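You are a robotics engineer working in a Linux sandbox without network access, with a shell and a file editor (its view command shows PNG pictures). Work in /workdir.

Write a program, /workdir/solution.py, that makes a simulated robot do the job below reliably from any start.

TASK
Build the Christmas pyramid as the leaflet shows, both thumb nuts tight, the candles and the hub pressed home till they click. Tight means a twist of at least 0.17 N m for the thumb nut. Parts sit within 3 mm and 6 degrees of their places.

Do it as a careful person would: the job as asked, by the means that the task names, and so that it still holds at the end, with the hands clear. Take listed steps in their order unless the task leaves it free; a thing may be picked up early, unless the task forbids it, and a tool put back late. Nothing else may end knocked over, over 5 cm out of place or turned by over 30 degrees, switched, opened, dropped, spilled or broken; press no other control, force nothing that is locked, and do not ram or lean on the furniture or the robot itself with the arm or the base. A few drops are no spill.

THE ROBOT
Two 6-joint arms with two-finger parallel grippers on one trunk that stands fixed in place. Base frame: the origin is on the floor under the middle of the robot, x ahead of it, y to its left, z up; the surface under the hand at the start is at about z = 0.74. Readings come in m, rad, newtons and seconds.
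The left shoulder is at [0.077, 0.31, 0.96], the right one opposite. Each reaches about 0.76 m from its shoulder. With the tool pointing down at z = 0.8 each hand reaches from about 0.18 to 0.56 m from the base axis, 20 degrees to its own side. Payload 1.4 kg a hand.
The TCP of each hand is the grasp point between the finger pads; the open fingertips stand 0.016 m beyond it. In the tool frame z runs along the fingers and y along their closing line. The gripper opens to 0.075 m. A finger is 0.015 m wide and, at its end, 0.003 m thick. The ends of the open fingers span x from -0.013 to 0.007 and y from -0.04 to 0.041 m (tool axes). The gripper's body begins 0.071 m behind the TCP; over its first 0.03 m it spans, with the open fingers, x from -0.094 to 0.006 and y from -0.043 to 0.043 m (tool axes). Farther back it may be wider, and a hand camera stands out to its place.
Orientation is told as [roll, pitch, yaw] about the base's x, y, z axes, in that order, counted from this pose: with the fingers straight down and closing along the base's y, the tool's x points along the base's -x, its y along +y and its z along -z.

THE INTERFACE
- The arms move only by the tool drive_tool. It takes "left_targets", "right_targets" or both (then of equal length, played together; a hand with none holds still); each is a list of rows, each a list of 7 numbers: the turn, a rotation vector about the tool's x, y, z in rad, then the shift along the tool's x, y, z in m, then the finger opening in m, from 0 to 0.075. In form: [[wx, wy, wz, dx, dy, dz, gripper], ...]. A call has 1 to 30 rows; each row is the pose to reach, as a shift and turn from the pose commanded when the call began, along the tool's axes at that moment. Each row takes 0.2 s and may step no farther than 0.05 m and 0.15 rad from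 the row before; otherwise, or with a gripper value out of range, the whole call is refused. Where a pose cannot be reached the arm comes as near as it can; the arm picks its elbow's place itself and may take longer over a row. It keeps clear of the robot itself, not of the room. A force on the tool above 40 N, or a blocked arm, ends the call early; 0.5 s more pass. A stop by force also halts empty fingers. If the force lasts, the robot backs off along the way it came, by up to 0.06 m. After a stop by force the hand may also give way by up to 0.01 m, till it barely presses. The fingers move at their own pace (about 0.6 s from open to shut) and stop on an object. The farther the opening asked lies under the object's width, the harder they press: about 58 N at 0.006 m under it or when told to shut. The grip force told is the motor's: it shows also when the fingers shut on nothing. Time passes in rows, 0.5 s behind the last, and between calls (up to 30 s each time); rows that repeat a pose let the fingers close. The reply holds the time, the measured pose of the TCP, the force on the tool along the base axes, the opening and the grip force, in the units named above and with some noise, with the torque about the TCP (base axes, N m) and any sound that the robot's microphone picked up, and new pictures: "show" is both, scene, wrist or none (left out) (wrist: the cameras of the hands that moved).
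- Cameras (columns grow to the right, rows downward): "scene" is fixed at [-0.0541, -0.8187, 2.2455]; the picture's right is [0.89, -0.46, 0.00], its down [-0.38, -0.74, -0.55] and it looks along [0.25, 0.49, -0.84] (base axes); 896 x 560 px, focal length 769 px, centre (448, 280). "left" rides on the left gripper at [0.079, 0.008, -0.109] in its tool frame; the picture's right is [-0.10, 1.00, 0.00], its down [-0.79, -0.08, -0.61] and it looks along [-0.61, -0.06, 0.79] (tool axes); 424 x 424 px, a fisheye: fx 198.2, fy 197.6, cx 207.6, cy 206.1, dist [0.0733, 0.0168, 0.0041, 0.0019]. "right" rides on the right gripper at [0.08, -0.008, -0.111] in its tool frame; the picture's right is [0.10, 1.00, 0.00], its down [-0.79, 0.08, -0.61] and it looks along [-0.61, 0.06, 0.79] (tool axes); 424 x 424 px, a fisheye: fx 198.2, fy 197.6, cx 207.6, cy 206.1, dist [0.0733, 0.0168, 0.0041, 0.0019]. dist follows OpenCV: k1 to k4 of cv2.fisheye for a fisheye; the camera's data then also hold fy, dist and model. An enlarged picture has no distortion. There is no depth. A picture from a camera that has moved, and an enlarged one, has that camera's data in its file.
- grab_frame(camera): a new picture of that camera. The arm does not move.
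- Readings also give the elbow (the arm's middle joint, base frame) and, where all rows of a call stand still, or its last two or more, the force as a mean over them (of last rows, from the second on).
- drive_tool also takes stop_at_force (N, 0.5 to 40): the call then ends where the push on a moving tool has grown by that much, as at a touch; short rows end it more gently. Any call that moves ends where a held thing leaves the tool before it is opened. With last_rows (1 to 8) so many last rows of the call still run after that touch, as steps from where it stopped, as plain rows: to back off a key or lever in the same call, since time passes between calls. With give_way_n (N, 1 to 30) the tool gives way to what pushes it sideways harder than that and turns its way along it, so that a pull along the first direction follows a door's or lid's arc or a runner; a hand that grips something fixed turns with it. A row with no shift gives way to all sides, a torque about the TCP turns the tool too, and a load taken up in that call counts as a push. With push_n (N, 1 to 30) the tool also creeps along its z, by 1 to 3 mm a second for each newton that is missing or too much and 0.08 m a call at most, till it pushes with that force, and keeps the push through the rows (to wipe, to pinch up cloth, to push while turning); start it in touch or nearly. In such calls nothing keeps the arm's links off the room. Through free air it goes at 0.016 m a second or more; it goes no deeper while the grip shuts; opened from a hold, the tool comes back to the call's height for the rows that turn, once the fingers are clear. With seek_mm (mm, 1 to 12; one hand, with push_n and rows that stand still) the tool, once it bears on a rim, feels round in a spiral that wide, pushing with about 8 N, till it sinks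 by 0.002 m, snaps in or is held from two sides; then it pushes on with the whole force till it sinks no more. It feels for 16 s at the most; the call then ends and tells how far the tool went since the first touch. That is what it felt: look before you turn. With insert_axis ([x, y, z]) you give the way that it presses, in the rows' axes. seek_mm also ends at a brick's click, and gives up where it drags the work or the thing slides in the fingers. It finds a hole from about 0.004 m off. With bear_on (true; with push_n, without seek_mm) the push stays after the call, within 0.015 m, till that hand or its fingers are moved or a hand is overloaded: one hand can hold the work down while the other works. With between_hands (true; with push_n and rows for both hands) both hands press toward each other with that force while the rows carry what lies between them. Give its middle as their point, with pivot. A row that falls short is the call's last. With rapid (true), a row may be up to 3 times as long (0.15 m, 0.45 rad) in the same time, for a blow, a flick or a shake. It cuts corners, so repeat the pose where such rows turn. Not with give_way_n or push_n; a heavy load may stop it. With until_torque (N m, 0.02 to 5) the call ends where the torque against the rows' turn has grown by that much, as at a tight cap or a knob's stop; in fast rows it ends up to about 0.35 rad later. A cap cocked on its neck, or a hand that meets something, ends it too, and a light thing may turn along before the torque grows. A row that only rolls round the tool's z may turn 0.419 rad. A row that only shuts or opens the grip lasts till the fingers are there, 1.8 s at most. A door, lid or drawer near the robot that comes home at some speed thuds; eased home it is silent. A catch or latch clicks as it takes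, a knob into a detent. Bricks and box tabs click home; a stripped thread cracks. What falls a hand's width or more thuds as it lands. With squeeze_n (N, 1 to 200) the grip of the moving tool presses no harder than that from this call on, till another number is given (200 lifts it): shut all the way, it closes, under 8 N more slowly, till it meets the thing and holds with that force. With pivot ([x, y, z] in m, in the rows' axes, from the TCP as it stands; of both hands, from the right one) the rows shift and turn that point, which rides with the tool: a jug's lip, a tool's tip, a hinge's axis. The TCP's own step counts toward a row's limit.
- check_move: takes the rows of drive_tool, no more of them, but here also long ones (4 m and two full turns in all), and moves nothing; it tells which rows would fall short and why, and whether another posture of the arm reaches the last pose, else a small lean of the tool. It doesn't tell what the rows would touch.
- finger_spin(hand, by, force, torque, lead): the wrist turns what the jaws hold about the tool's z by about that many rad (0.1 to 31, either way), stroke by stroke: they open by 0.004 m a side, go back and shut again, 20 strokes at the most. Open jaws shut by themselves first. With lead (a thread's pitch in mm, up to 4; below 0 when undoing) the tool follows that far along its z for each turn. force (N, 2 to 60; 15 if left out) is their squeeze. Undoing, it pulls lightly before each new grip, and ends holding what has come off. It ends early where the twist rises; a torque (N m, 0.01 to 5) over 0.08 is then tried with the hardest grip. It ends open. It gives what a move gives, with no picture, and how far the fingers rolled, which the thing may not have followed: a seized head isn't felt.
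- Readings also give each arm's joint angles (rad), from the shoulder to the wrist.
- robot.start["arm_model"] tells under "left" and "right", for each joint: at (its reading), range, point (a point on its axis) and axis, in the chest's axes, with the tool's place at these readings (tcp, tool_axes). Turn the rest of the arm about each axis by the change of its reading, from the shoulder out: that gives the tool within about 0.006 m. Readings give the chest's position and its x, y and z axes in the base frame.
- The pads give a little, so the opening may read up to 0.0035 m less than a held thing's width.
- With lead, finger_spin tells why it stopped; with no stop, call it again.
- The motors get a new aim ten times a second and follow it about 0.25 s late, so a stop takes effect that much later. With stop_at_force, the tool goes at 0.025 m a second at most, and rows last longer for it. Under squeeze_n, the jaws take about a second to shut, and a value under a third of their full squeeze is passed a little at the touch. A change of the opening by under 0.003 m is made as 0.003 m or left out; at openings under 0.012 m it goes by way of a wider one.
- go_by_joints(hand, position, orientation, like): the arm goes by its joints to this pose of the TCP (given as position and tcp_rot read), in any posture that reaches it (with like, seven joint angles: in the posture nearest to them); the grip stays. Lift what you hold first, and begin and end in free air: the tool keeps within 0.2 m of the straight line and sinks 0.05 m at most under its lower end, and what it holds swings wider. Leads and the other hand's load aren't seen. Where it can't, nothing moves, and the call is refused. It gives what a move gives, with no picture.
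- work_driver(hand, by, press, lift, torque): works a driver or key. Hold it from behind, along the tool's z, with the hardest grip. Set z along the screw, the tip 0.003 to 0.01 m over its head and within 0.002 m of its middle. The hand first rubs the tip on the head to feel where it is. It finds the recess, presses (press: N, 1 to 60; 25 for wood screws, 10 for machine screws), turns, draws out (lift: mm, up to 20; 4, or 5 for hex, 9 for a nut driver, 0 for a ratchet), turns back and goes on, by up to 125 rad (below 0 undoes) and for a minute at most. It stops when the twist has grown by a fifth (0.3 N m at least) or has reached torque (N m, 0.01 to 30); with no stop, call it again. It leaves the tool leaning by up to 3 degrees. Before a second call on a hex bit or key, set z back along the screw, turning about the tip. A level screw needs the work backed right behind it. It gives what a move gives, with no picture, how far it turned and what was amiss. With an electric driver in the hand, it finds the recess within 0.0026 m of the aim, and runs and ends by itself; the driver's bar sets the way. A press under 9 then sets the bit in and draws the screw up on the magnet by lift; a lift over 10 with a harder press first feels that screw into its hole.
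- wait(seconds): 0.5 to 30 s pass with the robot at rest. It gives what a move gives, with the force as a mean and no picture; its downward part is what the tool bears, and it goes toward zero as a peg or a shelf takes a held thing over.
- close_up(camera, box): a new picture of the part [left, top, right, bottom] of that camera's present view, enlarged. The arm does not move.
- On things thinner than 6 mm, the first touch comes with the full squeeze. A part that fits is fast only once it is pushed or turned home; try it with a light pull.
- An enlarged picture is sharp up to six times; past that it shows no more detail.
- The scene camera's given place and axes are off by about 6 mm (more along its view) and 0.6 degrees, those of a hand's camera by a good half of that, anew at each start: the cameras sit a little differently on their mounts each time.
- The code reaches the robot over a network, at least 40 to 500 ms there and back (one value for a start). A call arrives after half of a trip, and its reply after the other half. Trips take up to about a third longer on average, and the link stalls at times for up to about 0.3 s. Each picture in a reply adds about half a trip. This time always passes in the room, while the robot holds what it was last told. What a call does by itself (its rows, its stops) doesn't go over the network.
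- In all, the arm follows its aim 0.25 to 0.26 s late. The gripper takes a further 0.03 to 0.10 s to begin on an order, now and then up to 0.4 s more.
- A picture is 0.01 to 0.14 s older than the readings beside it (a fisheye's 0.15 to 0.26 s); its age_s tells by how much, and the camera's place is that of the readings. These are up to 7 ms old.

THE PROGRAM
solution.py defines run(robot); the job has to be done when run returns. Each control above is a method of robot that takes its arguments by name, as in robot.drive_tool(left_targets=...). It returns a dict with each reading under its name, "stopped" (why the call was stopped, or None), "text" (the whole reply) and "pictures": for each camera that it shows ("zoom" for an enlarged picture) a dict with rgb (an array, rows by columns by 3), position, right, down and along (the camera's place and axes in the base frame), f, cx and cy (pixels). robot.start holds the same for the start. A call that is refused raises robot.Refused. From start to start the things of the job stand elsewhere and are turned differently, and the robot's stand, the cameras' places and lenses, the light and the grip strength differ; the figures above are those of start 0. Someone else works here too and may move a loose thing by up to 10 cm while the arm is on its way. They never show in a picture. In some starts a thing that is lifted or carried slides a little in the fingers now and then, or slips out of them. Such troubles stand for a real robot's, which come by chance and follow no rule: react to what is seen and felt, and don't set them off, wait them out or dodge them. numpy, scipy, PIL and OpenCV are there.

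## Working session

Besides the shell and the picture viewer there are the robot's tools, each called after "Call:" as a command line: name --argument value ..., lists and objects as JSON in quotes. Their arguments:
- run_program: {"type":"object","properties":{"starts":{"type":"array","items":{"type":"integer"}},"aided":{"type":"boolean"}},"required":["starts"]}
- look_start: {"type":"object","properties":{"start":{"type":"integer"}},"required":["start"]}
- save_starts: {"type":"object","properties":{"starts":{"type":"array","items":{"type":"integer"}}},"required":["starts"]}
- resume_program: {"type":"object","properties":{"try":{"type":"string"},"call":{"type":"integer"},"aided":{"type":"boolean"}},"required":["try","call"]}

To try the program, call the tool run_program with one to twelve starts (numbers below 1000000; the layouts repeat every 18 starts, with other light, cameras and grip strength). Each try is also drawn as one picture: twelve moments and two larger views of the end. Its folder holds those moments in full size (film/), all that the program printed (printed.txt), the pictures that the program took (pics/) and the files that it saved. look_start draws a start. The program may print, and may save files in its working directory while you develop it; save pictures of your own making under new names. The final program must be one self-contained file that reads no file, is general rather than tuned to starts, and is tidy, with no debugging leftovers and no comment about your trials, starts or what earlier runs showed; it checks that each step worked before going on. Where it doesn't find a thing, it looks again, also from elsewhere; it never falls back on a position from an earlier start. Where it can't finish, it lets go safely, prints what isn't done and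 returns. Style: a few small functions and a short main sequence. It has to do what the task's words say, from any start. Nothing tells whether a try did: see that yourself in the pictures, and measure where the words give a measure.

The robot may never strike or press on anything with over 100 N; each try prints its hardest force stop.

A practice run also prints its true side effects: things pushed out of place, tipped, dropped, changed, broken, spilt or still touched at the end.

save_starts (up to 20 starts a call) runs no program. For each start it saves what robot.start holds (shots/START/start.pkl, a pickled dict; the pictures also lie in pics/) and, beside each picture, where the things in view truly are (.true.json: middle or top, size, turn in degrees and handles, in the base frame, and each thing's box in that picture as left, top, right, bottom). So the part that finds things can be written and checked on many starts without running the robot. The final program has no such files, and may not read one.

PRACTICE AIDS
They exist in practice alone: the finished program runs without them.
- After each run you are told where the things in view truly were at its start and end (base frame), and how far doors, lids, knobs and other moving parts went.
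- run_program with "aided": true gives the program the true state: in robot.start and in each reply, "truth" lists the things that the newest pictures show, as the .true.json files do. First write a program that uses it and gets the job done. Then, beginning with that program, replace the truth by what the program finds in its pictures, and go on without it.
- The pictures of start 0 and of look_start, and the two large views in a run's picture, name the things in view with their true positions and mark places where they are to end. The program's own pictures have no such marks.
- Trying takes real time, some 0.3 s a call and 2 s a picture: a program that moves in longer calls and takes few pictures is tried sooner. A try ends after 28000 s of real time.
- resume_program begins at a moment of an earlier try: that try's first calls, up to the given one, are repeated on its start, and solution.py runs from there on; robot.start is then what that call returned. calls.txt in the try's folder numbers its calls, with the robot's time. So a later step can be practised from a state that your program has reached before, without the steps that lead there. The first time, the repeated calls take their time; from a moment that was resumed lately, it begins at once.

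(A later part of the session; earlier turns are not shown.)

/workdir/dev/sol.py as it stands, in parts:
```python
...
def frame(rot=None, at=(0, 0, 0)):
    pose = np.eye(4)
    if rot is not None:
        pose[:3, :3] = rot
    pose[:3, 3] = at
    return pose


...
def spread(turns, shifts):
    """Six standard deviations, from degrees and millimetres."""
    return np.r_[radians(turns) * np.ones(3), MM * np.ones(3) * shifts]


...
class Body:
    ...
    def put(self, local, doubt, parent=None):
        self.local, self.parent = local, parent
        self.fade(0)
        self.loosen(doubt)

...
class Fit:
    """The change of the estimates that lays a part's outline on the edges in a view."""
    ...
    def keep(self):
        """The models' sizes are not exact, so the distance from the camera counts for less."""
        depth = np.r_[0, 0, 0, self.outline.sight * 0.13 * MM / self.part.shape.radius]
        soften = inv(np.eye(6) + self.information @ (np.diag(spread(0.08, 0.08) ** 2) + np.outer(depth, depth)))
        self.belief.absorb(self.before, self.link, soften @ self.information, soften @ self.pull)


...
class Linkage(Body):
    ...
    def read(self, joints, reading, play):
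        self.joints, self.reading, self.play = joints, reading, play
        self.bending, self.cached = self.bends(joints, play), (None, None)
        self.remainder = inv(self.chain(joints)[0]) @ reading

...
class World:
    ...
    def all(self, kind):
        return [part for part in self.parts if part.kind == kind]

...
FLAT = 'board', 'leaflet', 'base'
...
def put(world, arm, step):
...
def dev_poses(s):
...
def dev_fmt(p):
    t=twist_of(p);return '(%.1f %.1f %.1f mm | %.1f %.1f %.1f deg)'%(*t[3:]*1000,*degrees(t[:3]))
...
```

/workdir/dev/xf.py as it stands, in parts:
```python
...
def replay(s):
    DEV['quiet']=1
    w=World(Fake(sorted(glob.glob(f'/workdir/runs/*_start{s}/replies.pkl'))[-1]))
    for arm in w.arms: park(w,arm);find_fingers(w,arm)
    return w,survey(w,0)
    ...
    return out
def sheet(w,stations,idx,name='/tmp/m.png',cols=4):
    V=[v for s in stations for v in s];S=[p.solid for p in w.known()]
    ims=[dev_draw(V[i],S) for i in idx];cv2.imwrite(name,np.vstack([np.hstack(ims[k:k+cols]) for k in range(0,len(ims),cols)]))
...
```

Call:
run_program --starts '[6,8,9,11,12,13,14,15,16,17,21,28]'

```text
start 6: the program ran to its end; ended at 98 s after 66 calls; force stops 0; side effects: none; picture: runs/032_start6/film.png
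truly, at the start (base frame, m): pyramid base middle [0.452, 0.12, 0.802], turned 150.0 degrees; turntable middle [0.573, 0.395, 0.813], turned -90.0 degrees; column middle [0.536, 0.29, 0.789], turned -90.0 degrees; column middle [0.602, 0.291, 0.789], turned -90.0 degrees; cross bar middle [0.391, 0.458, 0.76], turned 68.0 degrees; vane middle [0.397, -0.075, 0.762], turned -94.0 degrees; vane middle [0.39, -0.177, 0.762], turned -94.0 degrees; vane middle [0.465, -0.08, 0.762], turned -94.0 degrees; vane middle [0.458, -0.182, 0.762], turned -94.0 degrees; vane middle [0.533, -0.085, 0.762], turned -94.0 degrees; vane middle [0.525, -0.186, 0.762], turned -94.0 degrees; thumb nut middle [0.632, 0.004, 0.752], turned -37.0 degrees; battery candle middle [0.463, 0.39, 0.776], turned -90.0 degrees; thumb nut middle [0.672, -0.142, 0.752], turned 54.0 degrees; battery candle middle [0.464, 0.31, 0.776], turned -90.0 degrees; vane hub middle [0.652, -0.193, 0.775], turned -165.0 degrees
truly, at the end (base frame, m): pyramid base middle [0.452, 0.12, 0.802], turned 150.0 degrees; turntable middle [0.573, 0.395, 0.813], turned -90.0 degrees; column middle [0.536, 0.29, 0.789], turned -90.0 degrees; column middle [0.602, 0.291, 0.789], turned -90.0 degrees; cross bar middle [0.391, 0.458, 0.76], turned 68.0 degrees; vane middle [0.397, -0.075, 0.762], turned -94.0 degrees; vane middle [0.39, -0.177, 0.762], turned -94.0 degrees; vane middle [0.465, -0.08, 0.762], turned -94.0 degrees; vane middle [0.458, -0.182, 0.762], turned -94.0 degrees; vane middle [0.533, -0.085, 0.762], turned -94.0 degrees; vane middle [0.525, -0.186, 0.762], turned -94.0 degrees; thumb nut middle [0.632, 0.004, 0.752], turned -37.0 degrees; battery candle middle [0.463, 0.39, 0.776], turned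 -90.0 degrees; thumb nut middle [0.672, -0.142, 0.752], turned 54.0 degrees; battery candle middle [0.464, 0.31, 0.776], turned -90.0 degrees; vane hub middle [0.652, -0.193, 0.775], turned -165.0 degrees
real 160.1766393184662

start 8: the program ran to its end; ended at 70 s after 66 calls; force stops 0; side effects: none; picture: runs/032_start8/film.png
truly, at the start (base frame, m): pyramid base middle [0.415, 0.01, 0.802], turned 126.0 degrees; turntable middle [0.565, 0.392, 0.807], turned 79.0 degrees; column middle [0.497, 0.2, 0.789], turned -90.0 degrees; column middle [0.563, 0.2, 0.789], turned -90.0 degrees; cross bar middle [0.344, 0.323, 0.761], turned -105.0 degrees; vane middle [0.31, -0.167, 0.754], turned 10.0 degrees; vane middle [0.337, -0.289, 0.762], turned -92.0 degrees; vane middle [0.409, -0.19, 0.762], turned -92.0 degrees; vane middle [0.405, -0.292, 0.762], turned -92.0 degrees; vane middle [0.477, -0.193, 0.762], turned -92.0 degrees; vane middle [0.473, -0.295, 0.762], turned -92.0 degrees; thumb nut middle [0.542, -0.143, 0.768], turned 49.0 degrees; battery candle middle [0.425, 0.3, 0.776], turned -90.0 degrees; thumb nut middle [0.546, -0.245, 0.768], turned -90.0 degrees; battery candle middle [0.425, 0.22, 0.776], turned -90.0 degrees; vane hub middle [0.56, -0.311, 0.781], turned -23.0 degrees
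truly, at the end (base frame, m): pyramid base middle [0.415, 0.01, 0.802], turned 126.0 degrees; turntable middle [0.565, 0.392, 0.807], turned 79.0 degrees; column middle [0.497, 0.2, 0.789], turned -90.0 degrees; column middle [0.563, 0.2, 0.789], turned -90.0 degrees; cross bar middle [0.344, 0.323, 0.761], turned -105.0 degrees; vane middle [0.31, -0.167, 0.754], turned 10.0 degrees; vane middle [0.337, -0.289, 0.762], turned -92.0 degrees; vane middle [0.409, -0.19, 0.762], turned -92.0 degrees; vane middle [0.405, -0.292, 0.762], turned -92.0 degrees; vane middle [0.477, -0.193, 0.762], turned -92.0 degrees; vane middle [0.473, -0.295, 0.762], turned -92.0 degrees; thumb nut middle [0.542, -0.143, 0.768], turned 49.0 degrees; battery candle middle [0.425, 0.3, 0.776], turned -90.0 degrees; thumb nut middle [0.546, -0.245, 0.768], turned -90.0 degrees; battery candle middle [0.425, 0.22, 0.776], turned -90.0 degrees; vane hub middle [0.56, -0.311, 0.781], turned -23.0 degrees
real 119.6849582195282

start 9: the program ran to its end; ended at 69 s after 66 calls; force stops 0; side effects: none; picture: runs/032_start9/film.png
truly, at the start (base frame, m): pyramid base middle [0.478, 0.098, 0.802], turned 94.0 degrees; turntable middle [0.535, 0.355, 0.813], turned -90.0 degrees; column middle [0.497, 0.25, 0.789], turned -90.0 degrees; column middle [0.563, 0.25, 0.789], turned -90.0 degrees; cross bar middle [0.367, 0.43, 0.758], turned 73.0 degrees; vane middle [0.349, -0.116, 0.762], turned -91.0 degrees; vane middle [0.329, -0.305, 0.751], turned 14.0 degrees; vane middle [0.417, -0.117, 0.762], turned -91.0 degrees; vane middle [0.415, -0.219, 0.762], turned -91.0 degrees; vane middle [0.485, -0.119, 0.762], turned -91.0 degrees; vane middle [0.483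, -0.221, 0.762], turned -91.0 degrees; thumb nut middle [0.577, -0.116, 0.768], turned 141.0 degrees; battery candle middle [0.425, 0.35, 0.776], turned -90.0 degrees; thumb nut middle [0.558, -0.157, 0.768], turned -91.0 degrees; battery candle middle [0.425, 0.27, 0.776], turned -90.0 degrees; vane hub middle [0.553, -0.228, 0.781], turned -91.0 degrees
truly, at the end (base frame, m): pyramid base middle [0.478, 0.098, 0.802], turned 94.0 degrees; turntable middle [0.535, 0.355, 0.813], turned -90.0 degrees; column middle [0.497, 0.25, 0.789], turned -90.0 degrees; column middle [0.563, 0.25, 0.789], turned -90.0 degrees; cross bar middle [0.367, 0.43, 0.758], turned 73.0 degrees; vane middle [0.349, -0.116, 0.762], turned -91.0 degrees; vane middle [0.329, -0.305, 0.751], turned 14.0 degrees; vane middle [0.417, -0.117, 0.762], turned -91.0 degrees; vane middle [0.415, -0.219, 0.762], turned -91.0 degrees; vane middle [0.485, -0.119, 0.762], turned -91.0 degrees; vane middle [0.483, -0.221, 0.762], turned -91.0 degrees; thumb nut middle [0.577, -0.116, 0.768], turned 141.0 degrees; battery candle middle [0.425, 0.35, 0.776], turned -90.0 degrees; thumb nut middle [0.558, -0.157, 0.768], turned -91.0 degrees; battery candle middle [0.425, 0.27, 0.776], turned -90.0 degrees; vane hub middle [0.553, -0.228, 0.781], turned -91.0 degrees
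real 133.22657895088196

start 11: the program ran to its end; ended at 99 s after 66 calls; force stops 0; side effects: none; picture: runs/032_start11/film.png
truly, at the start (base frame, m): pyramid base middle [0.52, -0.014, 0.802], turned 86.0 degrees; turntable middle [0.469, 0.341, 0.808], turned -84.0 degrees; column middle [0.497, 0.15, 0.789], turned -90.0 degrees; column middle [0.563, 0.15, 0.789], turned -90.0 degrees; cross bar middle [0.386, 0.193, 0.761], turned -87.0 degrees; vane middle [0.372, -0.217, 0.762], turned -96.0 degrees; vane middle [0.333, -0.336, 0.762], turned -36.0 degrees; vane middle [0.44, -0.224, 0.762], turned -96.0 degrees; vane middle [0.429, -0.325, 0.762], turned -96.0 degrees; vane middle [0.507, -0.231, 0.762], turned -96.0 degrees; vane middle [0.497, -0.332, 0.762], turned -96.0 degrees; thumb nut middle [0.581, -0.153, 0.753], turned 171.0 degrees; battery candle middle [0.425, 0.25, 0.776], turned -90.0 degrees; thumb nut middle [0.563, -0.286, 0.768], turned 20.0 degrees; battery candle middle [0.425, 0.17, 0.776], turned -90.0 degrees; vane hub middle [0.586, -0.357, 0.781], turned 38.0 degrees
truly, at the end (base frame, m): pyramid base middle [0.52, -0.014, 0.802], turned 86.0 degrees; turntable middle [0.469, 0.341, 0.808], turned -84.0 degrees; column middle [0.497, 0.15, 0.789], turned -90.0 degrees; column middle [0.563, 0.15, 0.789], turned -90.0 degrees; cross bar middle [0.386, 0.193, 0.761], turned -87.0 degrees; vane middle [0.372, -0.217, 0.762], turned -96.0 degrees; vane middle [0.333, -0.336, 0.762], turned -36.0 degrees; vane middle [0.44, -0.224, 0.762], turned -96.0 degrees; vane middle [0.429, -0.325, 0.762], turned -96.0 degrees; vane middle [0.507, -0.231, 0.762], turned -96.0 degrees; vane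 middle [0.497, -0.332, 0.762], turned -96.0 degrees; thumb nut middle [0.581, -0.153, 0.753], turned 171.0 degrees; battery candle middle [0.425, 0.25, 0.776], turned -90.0 degrees; thumb nut middle [0.563, -0.286, 0.768], turned 20.0 degrees; battery candle middle [0.425, 0.17, 0.776], turned -90.0 degrees; vane hub middle [0.586, -0.357, 0.781], turned 38.0 degrees
real 136.49949955940247

start 12: the program ran to its end; ended at 70 s after 66 calls; force stops 0; side effects: none; picture: runs/032_start12/film.png
truly, at the start (base frame, m): pyramid base middle [0.449, -0.071, 0.802], turned 16.0 degrees; turntable middle [0.519, 0.295, 0.807], turned 89.0 degrees; column middle [0.547, 0.1, 0.789], turned -90.0 degrees; column middle [0.613, 0.1, 0.789], turned -90.0 degrees; cross bar middle [0.416, 0.26, 0.761], turned -89.0 degrees; vane middle [0.4, -0.222, 0.762], turned -15.0 degrees; vane middle [0.411, -0.35, 0.762], turned -93.0 degrees; vane middle [0.483, -0.251, 0.762], turned -93.0 degrees; vane middle [0.479, -0.353, 0.762], turned -93.0 degrees; vane middle [0.551, -0.254, 0.762], turned -93.0 degrees; vane middle [0.547, -0.356, 0.762], turned -93.0 degrees; thumb nut middle [0.635, -0.21, 0.768], turned -175.0 degrees; battery candle middle [0.475, 0.2, 0.776], turned -90.0 degrees; thumb nut middle [0.641, -0.27, 0.768], turned 71.0 degrees; battery candle middle [0.475, 0.12, 0.776], turned -90.0 degrees; vane hub middle [0.623, -0.4, 0.781], turned -118.0 degrees
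truly, at the end (base frame, m): pyramid base middle [0.449, -0.071, 0.802], turned 16.0 degrees; turntable middle [0.519, 0.295, 0.807], turned 89.0 degrees; column middle [0.547, 0.1, 0.789], turned -90.0 degrees; column middle [0.613, 0.1, 0.789], turned -90.0 degrees; cross bar middle [0.416, 0.26, 0.761], turned -89.0 degrees; vane middle [0.4, -0.222, 0.762], turned -15.0 degrees; vane middle [0.411, -0.35, 0.762], turned -93.0 degrees; vane middle [0.483, -0.251, 0.762], turned -93.0 degrees; vane middle [0.479, -0.353, 0.762], turned -93.0 degrees; vane middle [0.551, -0.254, 0.762], turned -93.0 degrees; vane middle [0.547, -0.356, 0.762], turned -93.0 degrees; thumb nut middle [0.635, -0.21, 0.768], turned -175.0 degrees; battery candle middle [0.475, 0.2, 0.776], turned -90.0 degrees; thumb nut middle [0.641, -0.27, 0.768], turned 71.0 degrees; battery candle middle [0.475, 0.12, 0.776], turned -90.0 degrees; vane hub middle [0.623, -0.4, 0.781], turned -118.0 degrees
real 133.18431735038757

start 13: the program ran to its end; ended at 75 s after 66 calls; force stops 0; side effects: none; picture: runs/032_start13/film.png
truly, at the start (base frame, m): pyramid base middle [0.436, -0.073, 0.802], turned -82.0 degrees; turntable middle [0.463, 0.201, 0.813], turned -89.0 degrees; column middle [0.427, 0.095, 0.789], turned -89.0 degrees; column middle [0.493, 0.096, 0.789], turned -89.0 degrees; cross bar middle [0.315, 0.253, 0.761], turned -178.0 degrees; vane middle [0.232, -0.234, 0.751], turned -100.0 degrees; vane middle [0.269, -0.35, 0.754], turned -4.0 degrees; vane middle [0.367, -0.27, 0.762], turned -90.0 degrees; vane middle [0.367, -0.372, 0.762], turned -90.0 degrees; vane middle [0.435, -0.27, 0.762], turned -90.0 degrees; vane middle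 [0.435, -0.372, 0.762], turned -90.0 degrees; thumb nut middle [0.488, -0.153, 0.752], turned -1.0 degrees; battery candle middle [0.353, 0.194, 0.776], turned -89.0 degrees; thumb nut middle [0.508, -0.307, 0.768], turned -90.0 degrees; battery candle middle [0.354, 0.114, 0.776], turned -89.0 degrees; vane hub middle [0.519, -0.417, 0.781], turned 70.0 degrees
truly, at the end (base frame, m): pyramid base middle [0.436, -0.073, 0.802], turned -82.0 degrees; turntable middle [0.463, 0.201, 0.813], turned -89.0 degrees; column middle [0.427, 0.095, 0.789], turned -89.0 degrees; column middle [0.493, 0.096, 0.789], turned -89.0 degrees; cross bar middle [0.315, 0.253, 0.761], turned -178.0 degrees; vane middle [0.232, -0.234, 0.751], turned -100.0 degrees; vane middle [0.269, -0.35, 0.754], turned -4.0 degrees; vane middle [0.367, -0.27, 0.762], turned -90.0 degrees; vane middle [0.367, -0.372, 0.762], turned -90.0 degrees; vane middle [0.435, -0.27, 0.762], turned -90.0 degrees; vane middle [0.435, -0.372, 0.762], turned -90.0 degrees; thumb nut middle [0.488, -0.153, 0.752], turned -1.0 degrees; battery candle middle [0.353, 0.194, 0.776], turned -89.0 degrees; thumb nut middle [0.508, -0.307, 0.768], turned -90.0 degrees; battery candle middle [0.354, 0.114, 0.776], turned -89.0 degrees; vane hub middle [0.519, -0.417, 0.781], turned 70.0 degrees
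real 133.37158131599426

start 14: the program ran to its end; ended at 91 s after 66 calls; force stops 0; side effects: none; picture: runs/032_start14/film.png
truly, at the start (base frame, m): pyramid base middle [0.491, 0.032, 0.802], turned -10.0 degrees; turntable middle [0.61, 0.392, 0.807], turned -119.0 degrees; column middle [0.547, 0.2, 0.789], turned -90.0 degrees; column middle [0.613, 0.2, 0.789], turned -90.0 degrees; cross bar middle [0.392, 0.244, 0.761], turned -122.0 degrees; vane middle [0.398, -0.148, 0.762], turned -97.0 degrees; vane middle [0.386, -0.25, 0.762], turned -97.0 degrees; vane middle [0.465, -0.156, 0.762], turned -97.0 degrees; vane middle [0.453, -0.257, 0.762], turned -97.0 degrees; vane middle [0.533, -0.164, 0.762], turned -97.0 degrees; vane middle [0.521, -0.265, 0.762], turned -97.0 degrees; thumb nut middle [0.685, -0.155, 0.752], turned -7.0 degrees; battery candle middle [0.475, 0.3, 0.776], turned -90.0 degrees; thumb nut middle [0.596, -0.172, 0.768], turned -163.0 degrees; battery candle middle [0.475, 0.22, 0.776], turned -90.0 degrees; vane hub middle [0.642, -0.32, 0.775], turned 6.0 degrees
truly, at the end (base frame, m): pyramid base middle [0.491, 0.032, 0.802], turned -10.0 degrees; turntable middle [0.61, 0.392, 0.807], turned -119.0 degrees; column middle [0.547, 0.2, 0.789], turned -90.0 degrees; column middle [0.613, 0.2, 0.789], turned -90.0 degrees; cross bar middle [0.392, 0.244, 0.761], turned -122.0 degrees; vane middle [0.398, -0.148, 0.762], turned -97.0 degrees; vane middle [0.386, -0.25, 0.762], turned -97.0 degrees; vane middle [0.465, -0.156, 0.762], turned -97.0 degrees; vane middle [0.453, -0.257, 0.762], turned -97.0 degrees; vane middle [0.533, -0.164, 0.762], turned -97.0 degrees; vane middle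 [0.521, -0.265, 0.762], turned -97.0 degrees; thumb nut middle [0.685, -0.155, 0.752], turned -7.0 degrees; battery candle middle [0.475, 0.3, 0.776], turned -90.0 degrees; thumb nut middle [0.596, -0.172, 0.768], turned -163.0 degrees; battery candle middle [0.475, 0.22, 0.776], turned -90.0 degrees; vane hub middle [0.642, -0.32, 0.775], turned 6.0 degrees
real 153.00930905342102

start 15: the program ran to its end; ended at 76 s after 66 calls; force stops 0; side effects: none; picture: runs/032_start15/film.png
truly, at the start (base frame, m): pyramid base middle [0.501, 0.069, 0.802], turned -21.0 degrees; turntable middle [0.535, 0.355, 0.813], turned -90.0 degrees; column middle [0.497, 0.25, 0.789], turned -90.0 degrees; column middle [0.563, 0.25, 0.789], turned -90.0 degrees; cross bar middle [0.334, 0.354, 0.761], turned -84.0 degrees; vane middle [0.337, -0.074, 0.762], turned -123.0 degrees; vane middle [0.349, -0.222, 0.762], turned -90.0 degrees; vane middle [0.417, -0.12, 0.762], turned -90.0 degrees; vane middle [0.417, -0.222, 0.762], turned -90.0 degrees; vane middle [0.485, -0.12, 0.762], turned -90.0 degrees; vane middle [0.485, -0.222, 0.762], turned -90.0 degrees; thumb nut middle [0.589, -0.29, 0.753], turned -32.0 degrees; battery candle middle [0.425, 0.35, 0.776], turned -90.0 degrees; thumb nut middle [0.637, -0.148, 0.752], turned 14.0 degrees; battery candle middle [0.425, 0.27, 0.776], turned -90.0 degrees; vane hub middle [0.555, -0.228, 0.781], turned -90.0 degrees
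truly, at the end (base frame, m): pyramid base middle [0.501, 0.069, 0.802], turned -21.0 degrees; turntable middle [0.535, 0.355, 0.813], turned -90.0 degrees; column middle [0.497, 0.25, 0.789], turned -90.0 degrees; column middle [0.563, 0.25, 0.789], turned -90.0 degrees; cross bar middle [0.334, 0.354, 0.761], turned -84.0 degrees; vane middle [0.337, -0.074, 0.762], turned -123.0 degrees; vane middle [0.349, -0.222, 0.762], turned -90.0 degrees; vane middle [0.417, -0.12, 0.762], turned -90.0 degrees; vane middle [0.417, -0.222, 0.762], turned -90.0 degrees; vane middle [0.485, -0.12, 0.762], turned -90.0 degrees; vane middle [0.485, -0.222, 0.762], turned -90.0 degrees; thumb nut middle [0.589, -0.29, 0.753], turned -32.0 degrees; battery candle middle [0.425, 0.35, 0.776], turned -90.0 degrees; thumb nut middle [0.637, -0.148, 0.752], turned 14.0 degrees; battery candle middle [0.425, 0.27, 0.776], turned -90.0 degrees; vane hub middle [0.555, -0.228, 0.781], turned -90.0 degrees
real 137.35788917541504

start 16: the program ran to its end; ended at 67 s after 66 calls; force stops 0; side effects: none; picture: runs/032_start16/film.png
truly, at the start (base frame, m): pyramid base middle [0.49, 0.089, 0.802], turned -177.0 degrees; turntable middle [0.585, 0.405, 0.813], turned -90.0 degrees; column middle [0.547, 0.3, 0.789], turned -90.0 degrees; column middle [0.613, 0.3, 0.789], turned -90.0 degrees; cross bar middle [0.4, 0.424, 0.761], turned -67.0 degrees; vane middle [0.381, -0.099, 0.762], turned -87.0 degrees; vane middle [0.386, -0.201, 0.762], turned -87.0 degrees; vane middle [0.449, -0.096, 0.762], turned -87.0 degrees; vane middle [0.454, -0.198, 0.762], turned -87.0 degrees; vane middle [0.516, -0.092, 0.762], turned -87.0 degrees; vane middle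 [0.522, -0.194, 0.762], turned -87.0 degrees; thumb nut middle [0.679, -0.063, 0.753], turned 72.0 degrees; battery candle middle [0.475, 0.4, 0.776], turned -90.0 degrees; thumb nut middle [0.612, -0.128, 0.768], turned 74.0 degrees; battery candle middle [0.475, 0.32, 0.776], turned -90.0 degrees; vane hub middle [0.627, -0.226, 0.781], turned -140.0 degrees
truly, at the end (base frame, m): pyramid base middle [0.49, 0.089, 0.802], turned -177.0 degrees; turntable middle [0.585, 0.405, 0.813], turned -90.0 degrees; column middle [0.547, 0.3, 0.789], turned -90.0 degrees; column middle [0.613, 0.3, 0.789], turned -90.0 degrees; cross bar middle [0.4, 0.424, 0.761], turned -67.0 degrees; vane middle [0.381, -0.099, 0.762], turned -87.0 degrees; vane middle [0.386, -0.201, 0.762], turned -87.0 degrees; vane middle [0.449, -0.096, 0.762], turned -87.0 degrees; vane middle [0.454, -0.198, 0.762], turned -87.0 degrees; vane middle [0.516, -0.092, 0.762], turned -87.0 degrees; vane middle [0.522, -0.194, 0.762], turned -87.0 degrees; thumb nut middle [0.679, -0.063, 0.753], turned 72.0 degrees; battery candle middle [0.475, 0.4, 0.776], turned -90.0 degrees; thumb nut middle [0.612, -0.128, 0.768], turned 74.0 degrees; battery candle middle [0.475, 0.32, 0.776], turned -90.0 degrees; vane hub middle [0.627, -0.226, 0.781], turned -140.0 degrees
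real 115.2057752609253

start 17: the program ran to its end; ended at 75 s after 66 calls; force stops 0; side effects: none; picture: runs/032_start17/film.png
truly, at the start (base frame, m): pyramid base middle [0.454, 0.009, 0.802], turned 112.0 degrees; turntable middle [0.509, 0.395, 0.807], turned 73.0 degrees; column middle [0.467, 0.201, 0.789], turned -89.0 degrees; column middle [0.533, 0.202, 0.789], turned -89.0 degrees; cross bar middle [0.321, 0.259, 0.761], turned -89.0 degrees; vane middle [0.302, -0.186, 0.762], turned -90.0 degrees; vane middle [0.303, -0.288, 0.762], turned -90.0 degrees; vane middle [0.37, -0.186, 0.762], turned -90.0 degrees; vane middle [0.371, -0.288, 0.762], turned -90.0 degrees; vane middle [0.438, -0.185, 0.762], turned -90.0 degrees; vane middle [0.439, -0.287, 0.762], turned -90.0 degrees; thumb nut middle [0.585, -0.103, 0.753], turned 133.0 degrees; battery candle middle [0.394, 0.3, 0.776], turned -89.0 degrees; thumb nut middle [0.498, -0.179, 0.768], turned 165.0 degrees; battery candle middle [0.395, 0.22, 0.776], turned -89.0 degrees; vane hub middle [0.564, -0.311, 0.776], turned -11.0 degrees
truly, at the end (base frame, m): pyramid base middle [0.454, 0.009, 0.802], turned 112.0 degrees; turntable middle [0.509, 0.395, 0.807], turned 73.0 degrees; column middle [0.467, 0.201, 0.789], turned -89.0 degrees; column middle [0.533, 0.202, 0.789], turned -89.0 degrees; cross bar middle [0.321, 0.259, 0.761], turned -89.0 degrees; vane middle [0.302, -0.186, 0.762], turned -90.0 degrees; vane middle [0.303, -0.288, 0.762], turned -90.0 degrees; vane middle [0.37, -0.186, 0.762], turned -90.0 degrees; vane middle [0.371, -0.288, 0.762], turned -90.0 degrees; vane middle [0.438, -0.185, 0.762], turned -90.0 degrees; vane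 middle [0.439, -0.287, 0.762], turned -90.0 degrees; thumb nut middle [0.585, -0.103, 0.753], turned 133.0 degrees; battery candle middle [0.394, 0.3, 0.776], turned -89.0 degrees; thumb nut middle [0.498, -0.179, 0.768], turned 165.0 degrees; battery candle middle [0.395, 0.22, 0.776], turned -89.0 degrees; vane hub middle [0.564, -0.311, 0.776], turned -11.0 degrees
real 122.07768273353577

start 21: the program ran to its end; ended at 81 s after 66 calls; force stops 0; side effects: none; picture: runs/032_start21/film.png
truly, at the start (base frame, m): pyramid base middle [0.418, 0.013, 0.802], turned -91.0 degrees; turntable middle [0.535, 0.305, 0.813], turned -90.0 degrees; column middle [0.497, 0.2, 0.789], turned -90.0 degrees; column middle [0.563, 0.2, 0.789], turned -90.0 degrees; cross bar middle [0.331, 0.363, 0.761], turned -76.0 degrees; vane middle [0.339, -0.137, 0.762], turned -112.0 degrees; vane middle [0.334, -0.273, 0.762], turned -96.0 degrees; vane middle [0.412, -0.178, 0.762], turned -96.0 degrees; vane middle [0.402, -0.28, 0.762], turned -96.0 degrees; vane middle [0.48, -0.185, 0.762], turned -96.0 degrees; vane middle [0.47, -0.287, 0.762], turned -96.0 degrees; thumb nut middle [0.541, -0.148, 0.768], turned -141.0 degrees; battery candle middle [0.425, 0.3, 0.776], turned -90.0 degrees; thumb nut middle [0.586, -0.209, 0.768], turned -104.0 degrees; battery candle middle [0.425, 0.22, 0.776], turned -90.0 degrees; vane hub middle [0.574, -0.314, 0.781], turned -110.0 degrees
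truly, at the end (base frame, m): pyramid base middle [0.418, 0.013, 0.802], turned -91.0 degrees; turntable middle [0.535, 0.305, 0.813], turned -90.0 degrees; column middle [0.497, 0.2, 0.789], turned -90.0 degrees; column middle [0.563, 0.2, 0.789], turned -90.0 degrees; cross bar middle [0.331, 0.363, 0.761], turned -76.0 degrees; vane middle [0.339, -0.137, 0.762], turned -112.0 degrees; vane middle [0.334, -0.273, 0.762], turned -96.0 degrees; vane middle [0.412, -0.178, 0.762], turned -96.0 degrees; vane middle [0.402, -0.28, 0.762], turned -96.0 degrees; vane middle [0.48, -0.185, 0.762], turned -96.0 degrees; vane middle [0.47, -0.287, 0.762], turned -96.0 degrees; thumb nut middle [0.541, -0.148, 0.768], turned -141.0 degrees; battery candle middle [0.425, 0.3, 0.776], turned -90.0 degrees; thumb nut middle [0.586, -0.209, 0.768], turned -104.0 degrees; battery candle middle [0.425, 0.22, 0.776], turned -90.0 degrees; vane hub middle [0.574, -0.314, 0.781], turned -110.0 degrees
real 140.58337497711182

start 28: the program ran to its end; ended at 69 s after 66 calls; force stops 0; side effects: none; picture: runs/032_start28/film.png
truly, at the start (base frame, m): pyramid base middle [0.403, 0.032, 0.802], turned -3.0 degrees; turntable middle [0.531, 0.304, 0.813], turned -92.0 degrees; column middle [0.49, 0.2, 0.789], turned -92.0 degrees; column middle [0.556, 0.199, 0.789], turned -92.0 degrees; cross bar middle [0.332, 0.231, 0.761], turned -108.0 degrees; vane middle [0.355, -0.153, 0.762], turned -90.0 degrees; vane middle [0.364, -0.275, 0.762], turned -89.0 degrees; vane middle [0.43, -0.171, 0.762], turned -89.0 degrees; vane middle [0.432, -0.273, 0.762], turned -89.0 degrees; vane middle [0.497, -0.169, 0.762], turned -89.0 degrees; vane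 middle [0.5, -0.271, 0.762], turned -89.0 degrees; thumb nut middle [0.587, -0.117, 0.768], turned -67.0 degrees; battery candle middle [0.421, 0.302, 0.776], turned -92.0 degrees; thumb nut middle [0.596, -0.17, 0.768], turned -53.0 degrees; battery candle middle [0.419, 0.222, 0.776], turned -92.0 degrees; vane hub middle [0.574, -0.313, 0.781], turned -144.0 degrees
truly, at the end (base frame, m): pyramid base middle [0.403, 0.032, 0.802], turned -3.0 degrees; turntable middle [0.531, 0.304, 0.813], turned -92.0 degrees; column middle [0.49, 0.2, 0.789], turned -92.0 degrees; column middle [0.556, 0.199, 0.789], turned -92.0 degrees; cross bar middle [0.332, 0.231, 0.761], turned -108.0 degrees; vane middle [0.355, -0.153, 0.762], turned -90.0 degrees; vane middle [0.364, -0.275, 0.762], turned -89.0 degrees; vane middle [0.43, -0.171, 0.762], turned -89.0 degrees; vane middle [0.432, -0.273, 0.762], turned -89.0 degrees; vane middle [0.497, -0.169, 0.762], turned -89.0 degrees; vane middle [0.5, -0.271, 0.762], turned -89.0 degrees; thumb nut middle [0.587, -0.117, 0.768], turned -67.0 degrees; battery candle middle [0.421, 0.302, 0.776], turned -92.0 degrees; thumb nut middle [0.596, -0.17, 0.768], turned -53.0 degrees; battery candle middle [0.419, 0.222, 0.776], turned -92.0 degrees; vane hub middle [0.574, -0.313, 0.781], turned -144.0 degrees
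real 127.7943868637085
```

```bash
cd /tmp/f; export PYTHONPATH=$PYTHONPATH:/workdir/dev; cat > v.py <<'E'
exec(open('/workdir/dev/xf.py').read())
import sys
w,S=replay(int(sys.argv[1]))
V=[s[0].rgb[...,::-1] for s in S]
cv2.imwrite('/tmp/m.png',np.vstack([np.hstack(V[k:k+4]) for k in range(0,12,4)]))
V=[v.rgb[...,::-1] for s in S[6:] for v in s[1:]]
print(V[0].shape)
cv2.imwrite('/tmp/m2.png',np.vstack([np.hstack(V[k:k+4]) for k in range(0,12,4)]))
E
time python3 v.py 13
```

```text
(424, 424, 3)
real	0m2.180s
user	0m2.009s
sys	0m0.156s
```

View /tmp/m.png

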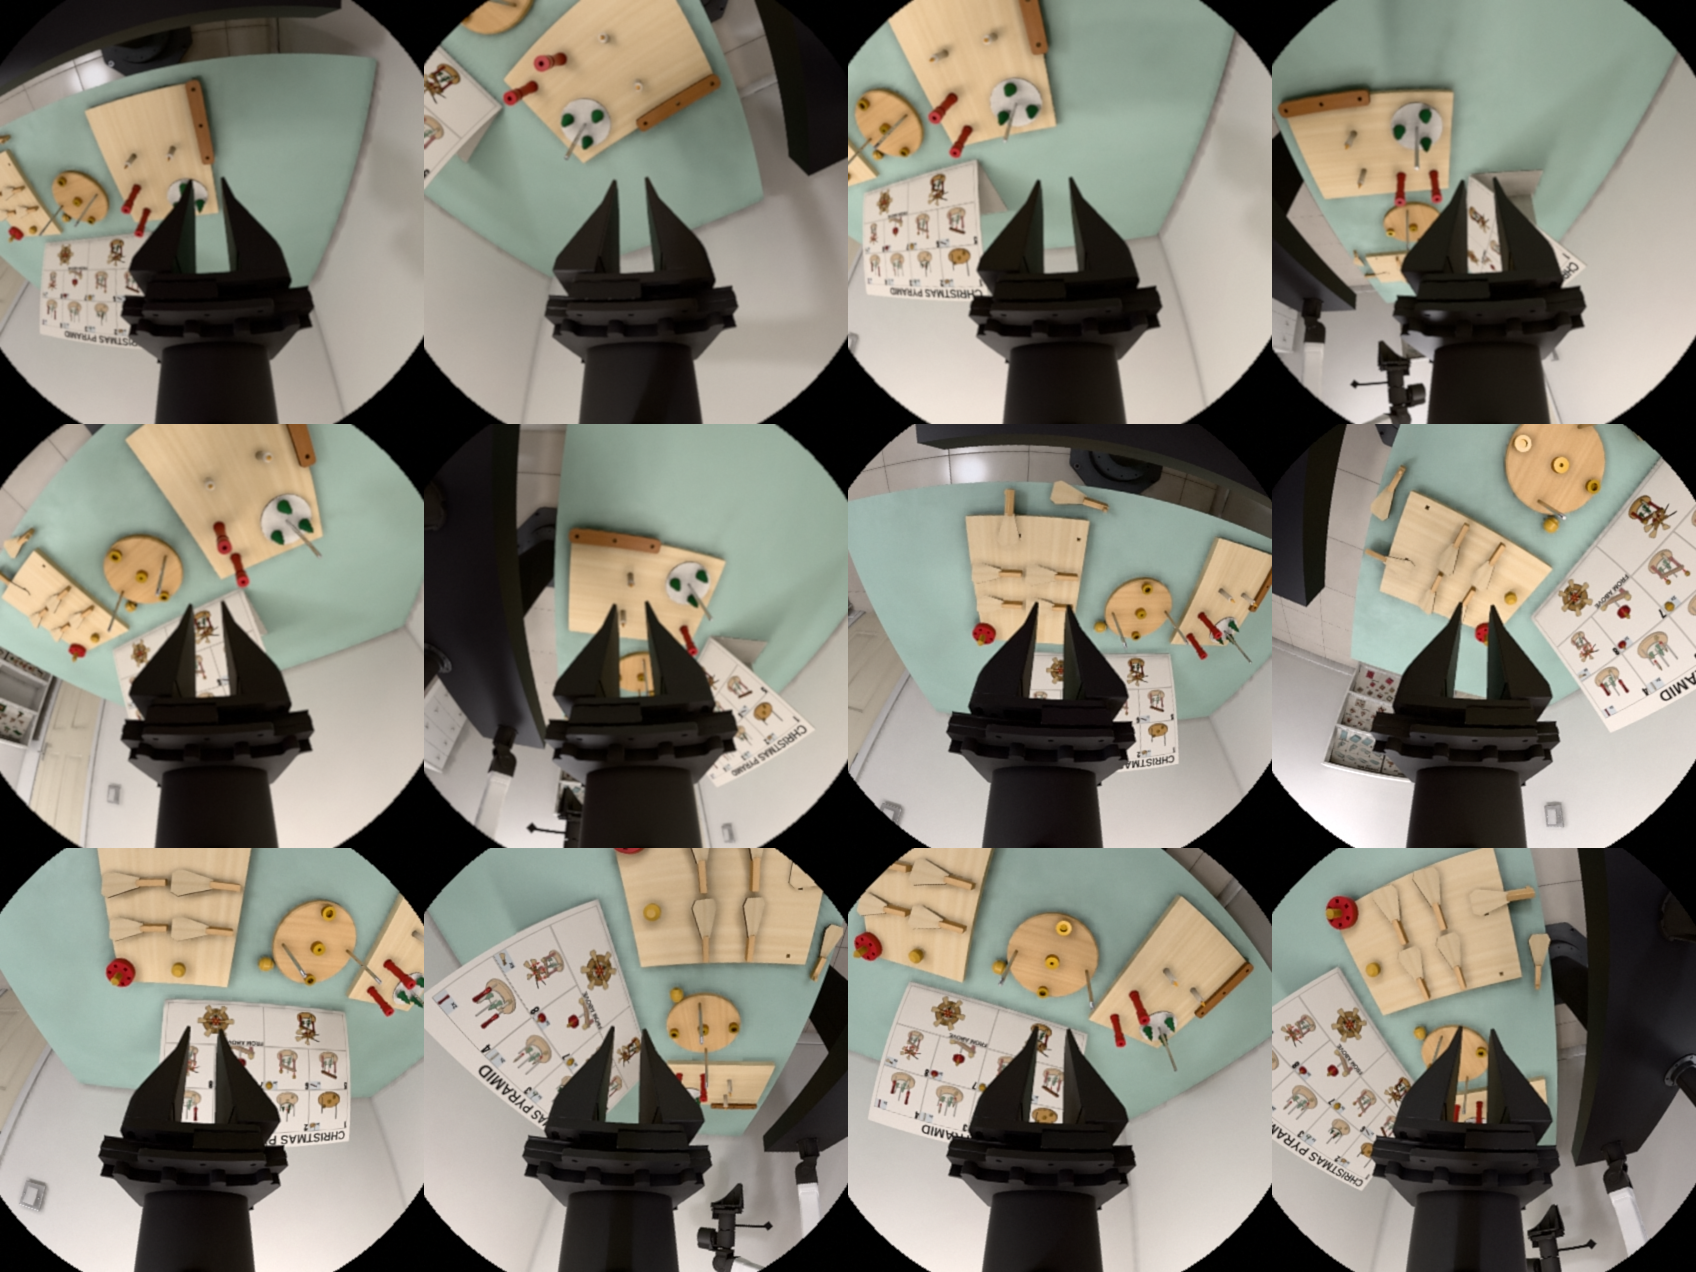

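View /tmp/m2.png

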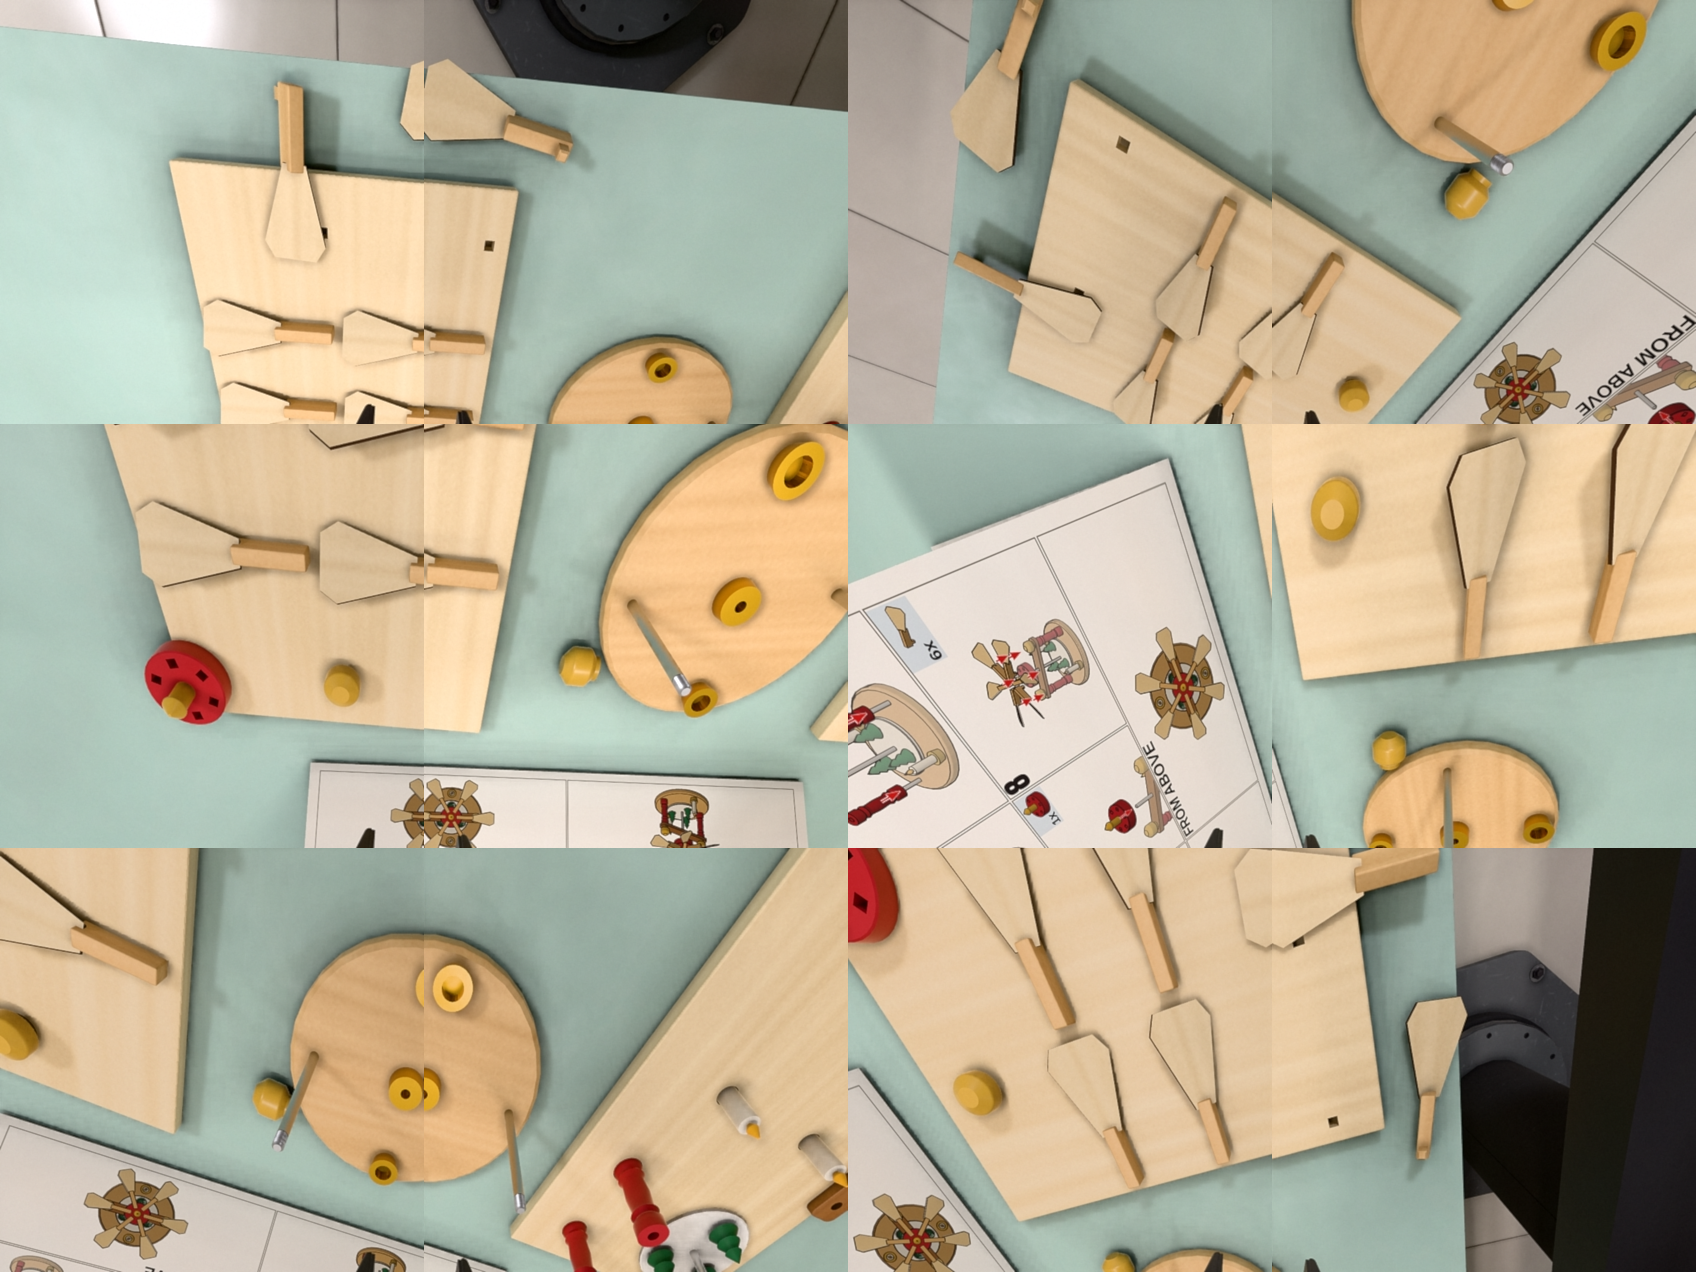

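```bash
cd /tmp/f; export PYTHONPATH=$PYTHONPATH:/workdir/dev; cat > c.py <<'E'
exec(open('/workdir/dev/xf.py').read())
import sys
for s in map(int,sys.argv[1:]):
    w,S=replay(s);t=time.time();T=[]
    for k,P in dev_poses(s):
        if k in FLAT:
            p=[p for p in w.all(k) if not p.known][0];p.known=True;T.append((p,P))
            p.put(P,spread((.02,.02,3),(15,15,.1)))
    sh=[]
    for st in S:
        for v in st:
            for p,P in T:
                f=Fit(w,p,v)
                if f.count>25: sh.append(f.share)
                if f.share>.6: f.keep()
    print(s,*[p.kind+dev_fmt(frame((inv(P)@p.pose)[:3,:3],(p.pose-P)[:3,3])) for p,P in T],np.percentile(sh,[5,25,50]),'%.1f'%(time.time()-t))
E
python3 c.py 0 1 2 21 4 5 6 7 8 > a.txt & python3 c.py 9 28 11 12 13 14 15 16 17 > b.txt; wait; cat a.txt b.txt
```

```text
0 base(7.1 1.6 -0.1 mm | -0.0 0.0 -0.3 deg) board(8.3 2.1 0.1 mm | -0.0 -0.0 -0.7 deg) board(6.0 0.3 -0.0 mm | -0.0 0.0 -0.2 deg) [0.66 0.77 0.83] 0.4
1 base(10.0 -1.4 -0.1 mm | 0.0 0.0 -0.0 deg) board(10.4 0.4 0.1 mm | -0.0 -0.0 -0.3 deg) board(8.6 -1.3 0.0 mm | 0.0 -0.0 -0.2 deg) [0.63 0.76 0.81] 0.3
2 base(1.4 12.2 -0.9 mm | -0.0 -0.0 1.6 deg) board(-4.5 13.0 0.2 mm | -0.0 -0.0 1.7 deg) board(10.1 9.0 0.7 mm | 0.1 0.0 2.0 deg) [0.58 0.68 0.78] 0.4
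21 base(6.2 -6.6 -0.0 mm | -0.0 0.0 -1.3 deg) board(12.1 -6.7 0.1 mm | -0.0 -0.0 -1.3 deg) board(1.4 -7.4 -0.0 mm | -0.0 0.0 -0.7 deg) [0.66 0.77 0.81] 0.3
4 base(-4.6 -2.9 -0.1 mm | 0.0 -0.0 -0.1 deg) board(-2.0 -1.3 0.1 mm | -0.0 0.0 -0.9 deg) board(-7.9 -2.0 -0.1 mm | -0.0 -0.0 -0.9 deg) [0.48 0.61 0.67] 0.3
5 base(-3.1 -3.6 -0.0 mm | 0.0 -0.0 -0.9 deg) board(0.0 -2.3 0.1 mm | -0.0 0.0 -1.1 deg) board(-5.4 -3.0 -0.1 mm | -0.0 -0.0 -0.0 deg) [0.66 0.76 0.82] 0.3
6 base(-1.4 4.0 -0.3 mm | 0.0 0.0 -0.2 deg) board(-1.8 5.5 0.2 mm | -0.0 0.0 0.2 deg) board(-2.7 3.0 0.1 mm | -0.0 0.0 -0.1 deg) [0.62 0.75 0.8 ] 0.3
7 base(10.4 2.1 -0.0 mm | 0.0 0.0 0.3 deg) board(10.9 3.2 0.1 mm | -0.0 0.0 0.4 deg) board(13.1 1.9 -0.1 mm | -0.0 -0.0 0.6 deg) [0.62 0.76 0.8 ] 0.4
8 base(-8.5 -5.2 -0.1 mm | -0.0 -0.0 -0.4 deg) board(-6.3 -4.9 0.1 mm | -0.0 0.0 -0.5 deg) board(-10.9 -5.8 -0.0 mm | -0.0 -0.0 -0.9 deg) [0.67 0.75 0.79] 0.3
9 base(-4.2 12.4 -0.8 mm | -0.0 -0.0 1.0 deg) board(-7.3 13.9 0.0 mm | 0.0 -0.0 0.6 deg) board(-3.4 5.3 0.8 mm | 0.1 0.0 0.7 deg) [0.63 0.75 0.79] 0.4
28 base(-4.3 4.8 -0.1 mm | 0.0 0.0 0.9 deg) board(-7.5 5.7 0.1 mm | -0.0 0.0 1.3 deg) board(-0.9 5.9 -0.0 mm | -0.0 -0.0 1.3 deg) [0.59 0.74 0.79] 0.4
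11 base(1.3 6.9 -0.1 mm | 0.0 -0.0 1.0 deg) board(-1.8 6.3 0.1 mm | -0.0 -0.0 0.7 deg) board(4.6 5.8 -0.0 mm | 0.0 0.0 0.8 deg) [0.64 0.77 0.81] 0.4
12 base(3.7 4.8 0.1 mm | -0.0 0.0 0.3 deg) board(4.2 7.9 -0.0 mm | -0.0 -0.0 0.1 deg) board(5.8 6.5 -0.1 mm | 0.0 0.0 1.0 deg) [0.57 0.71 0.77] 0.4
13 base(1.7 0.6 0.1 mm | -0.0 0.0 0.0 deg) board(0.7 1.6 0.0 mm | -0.0 0.0 0.1 deg) board(1.6 0.2 -0.1 mm | -0.0 -0.0 0.1 deg) [0.6  0.72 0.81] 0.3
14 base(-3.6 4.3 -0.8 mm | -0.0 -0.0 0.4 deg) board(-3.2 6.4 0.2 mm | 0.0 -0.0 0.0 deg) board(-2.7 3.1 0.7 mm | 0.1 0.1 0.8 deg) [0.62 0.76 0.8 ] 0.3
15 base(-2.0 16.8 -1.1 mm | 0.0 -0.0 1.9 deg) board(-10.6 15.9 0.2 mm | -0.0 -0.0 1.9 deg) board(3.9 10.4 0.8 mm | 0.1 -0.0 1.8 deg) [0.64 0.75 0.81] 0.4
16 base(-8.9 4.1 -1.0 mm | 0.0 0.0 -0.7 deg) board(-7.1 5.2 0.1 mm | 0.0 -0.0 -0.6 deg) board(-12.6 -2.0 0.9 mm | 0.1 0.0 -0.5 deg) [0.61 0.74 0.81] 0.4
17 base(-10.8 -11.4 0.0 mm | 0.0 -0.0 -2.7 deg) board(0.5 -9.2 0.1 mm | -0.0 -0.0 -2.8 deg) board(-21.9 -7.7 -0.1 mm | -0.0 -0.0 -2.2 deg) [0.64 0.78 0.82] 0.3
```

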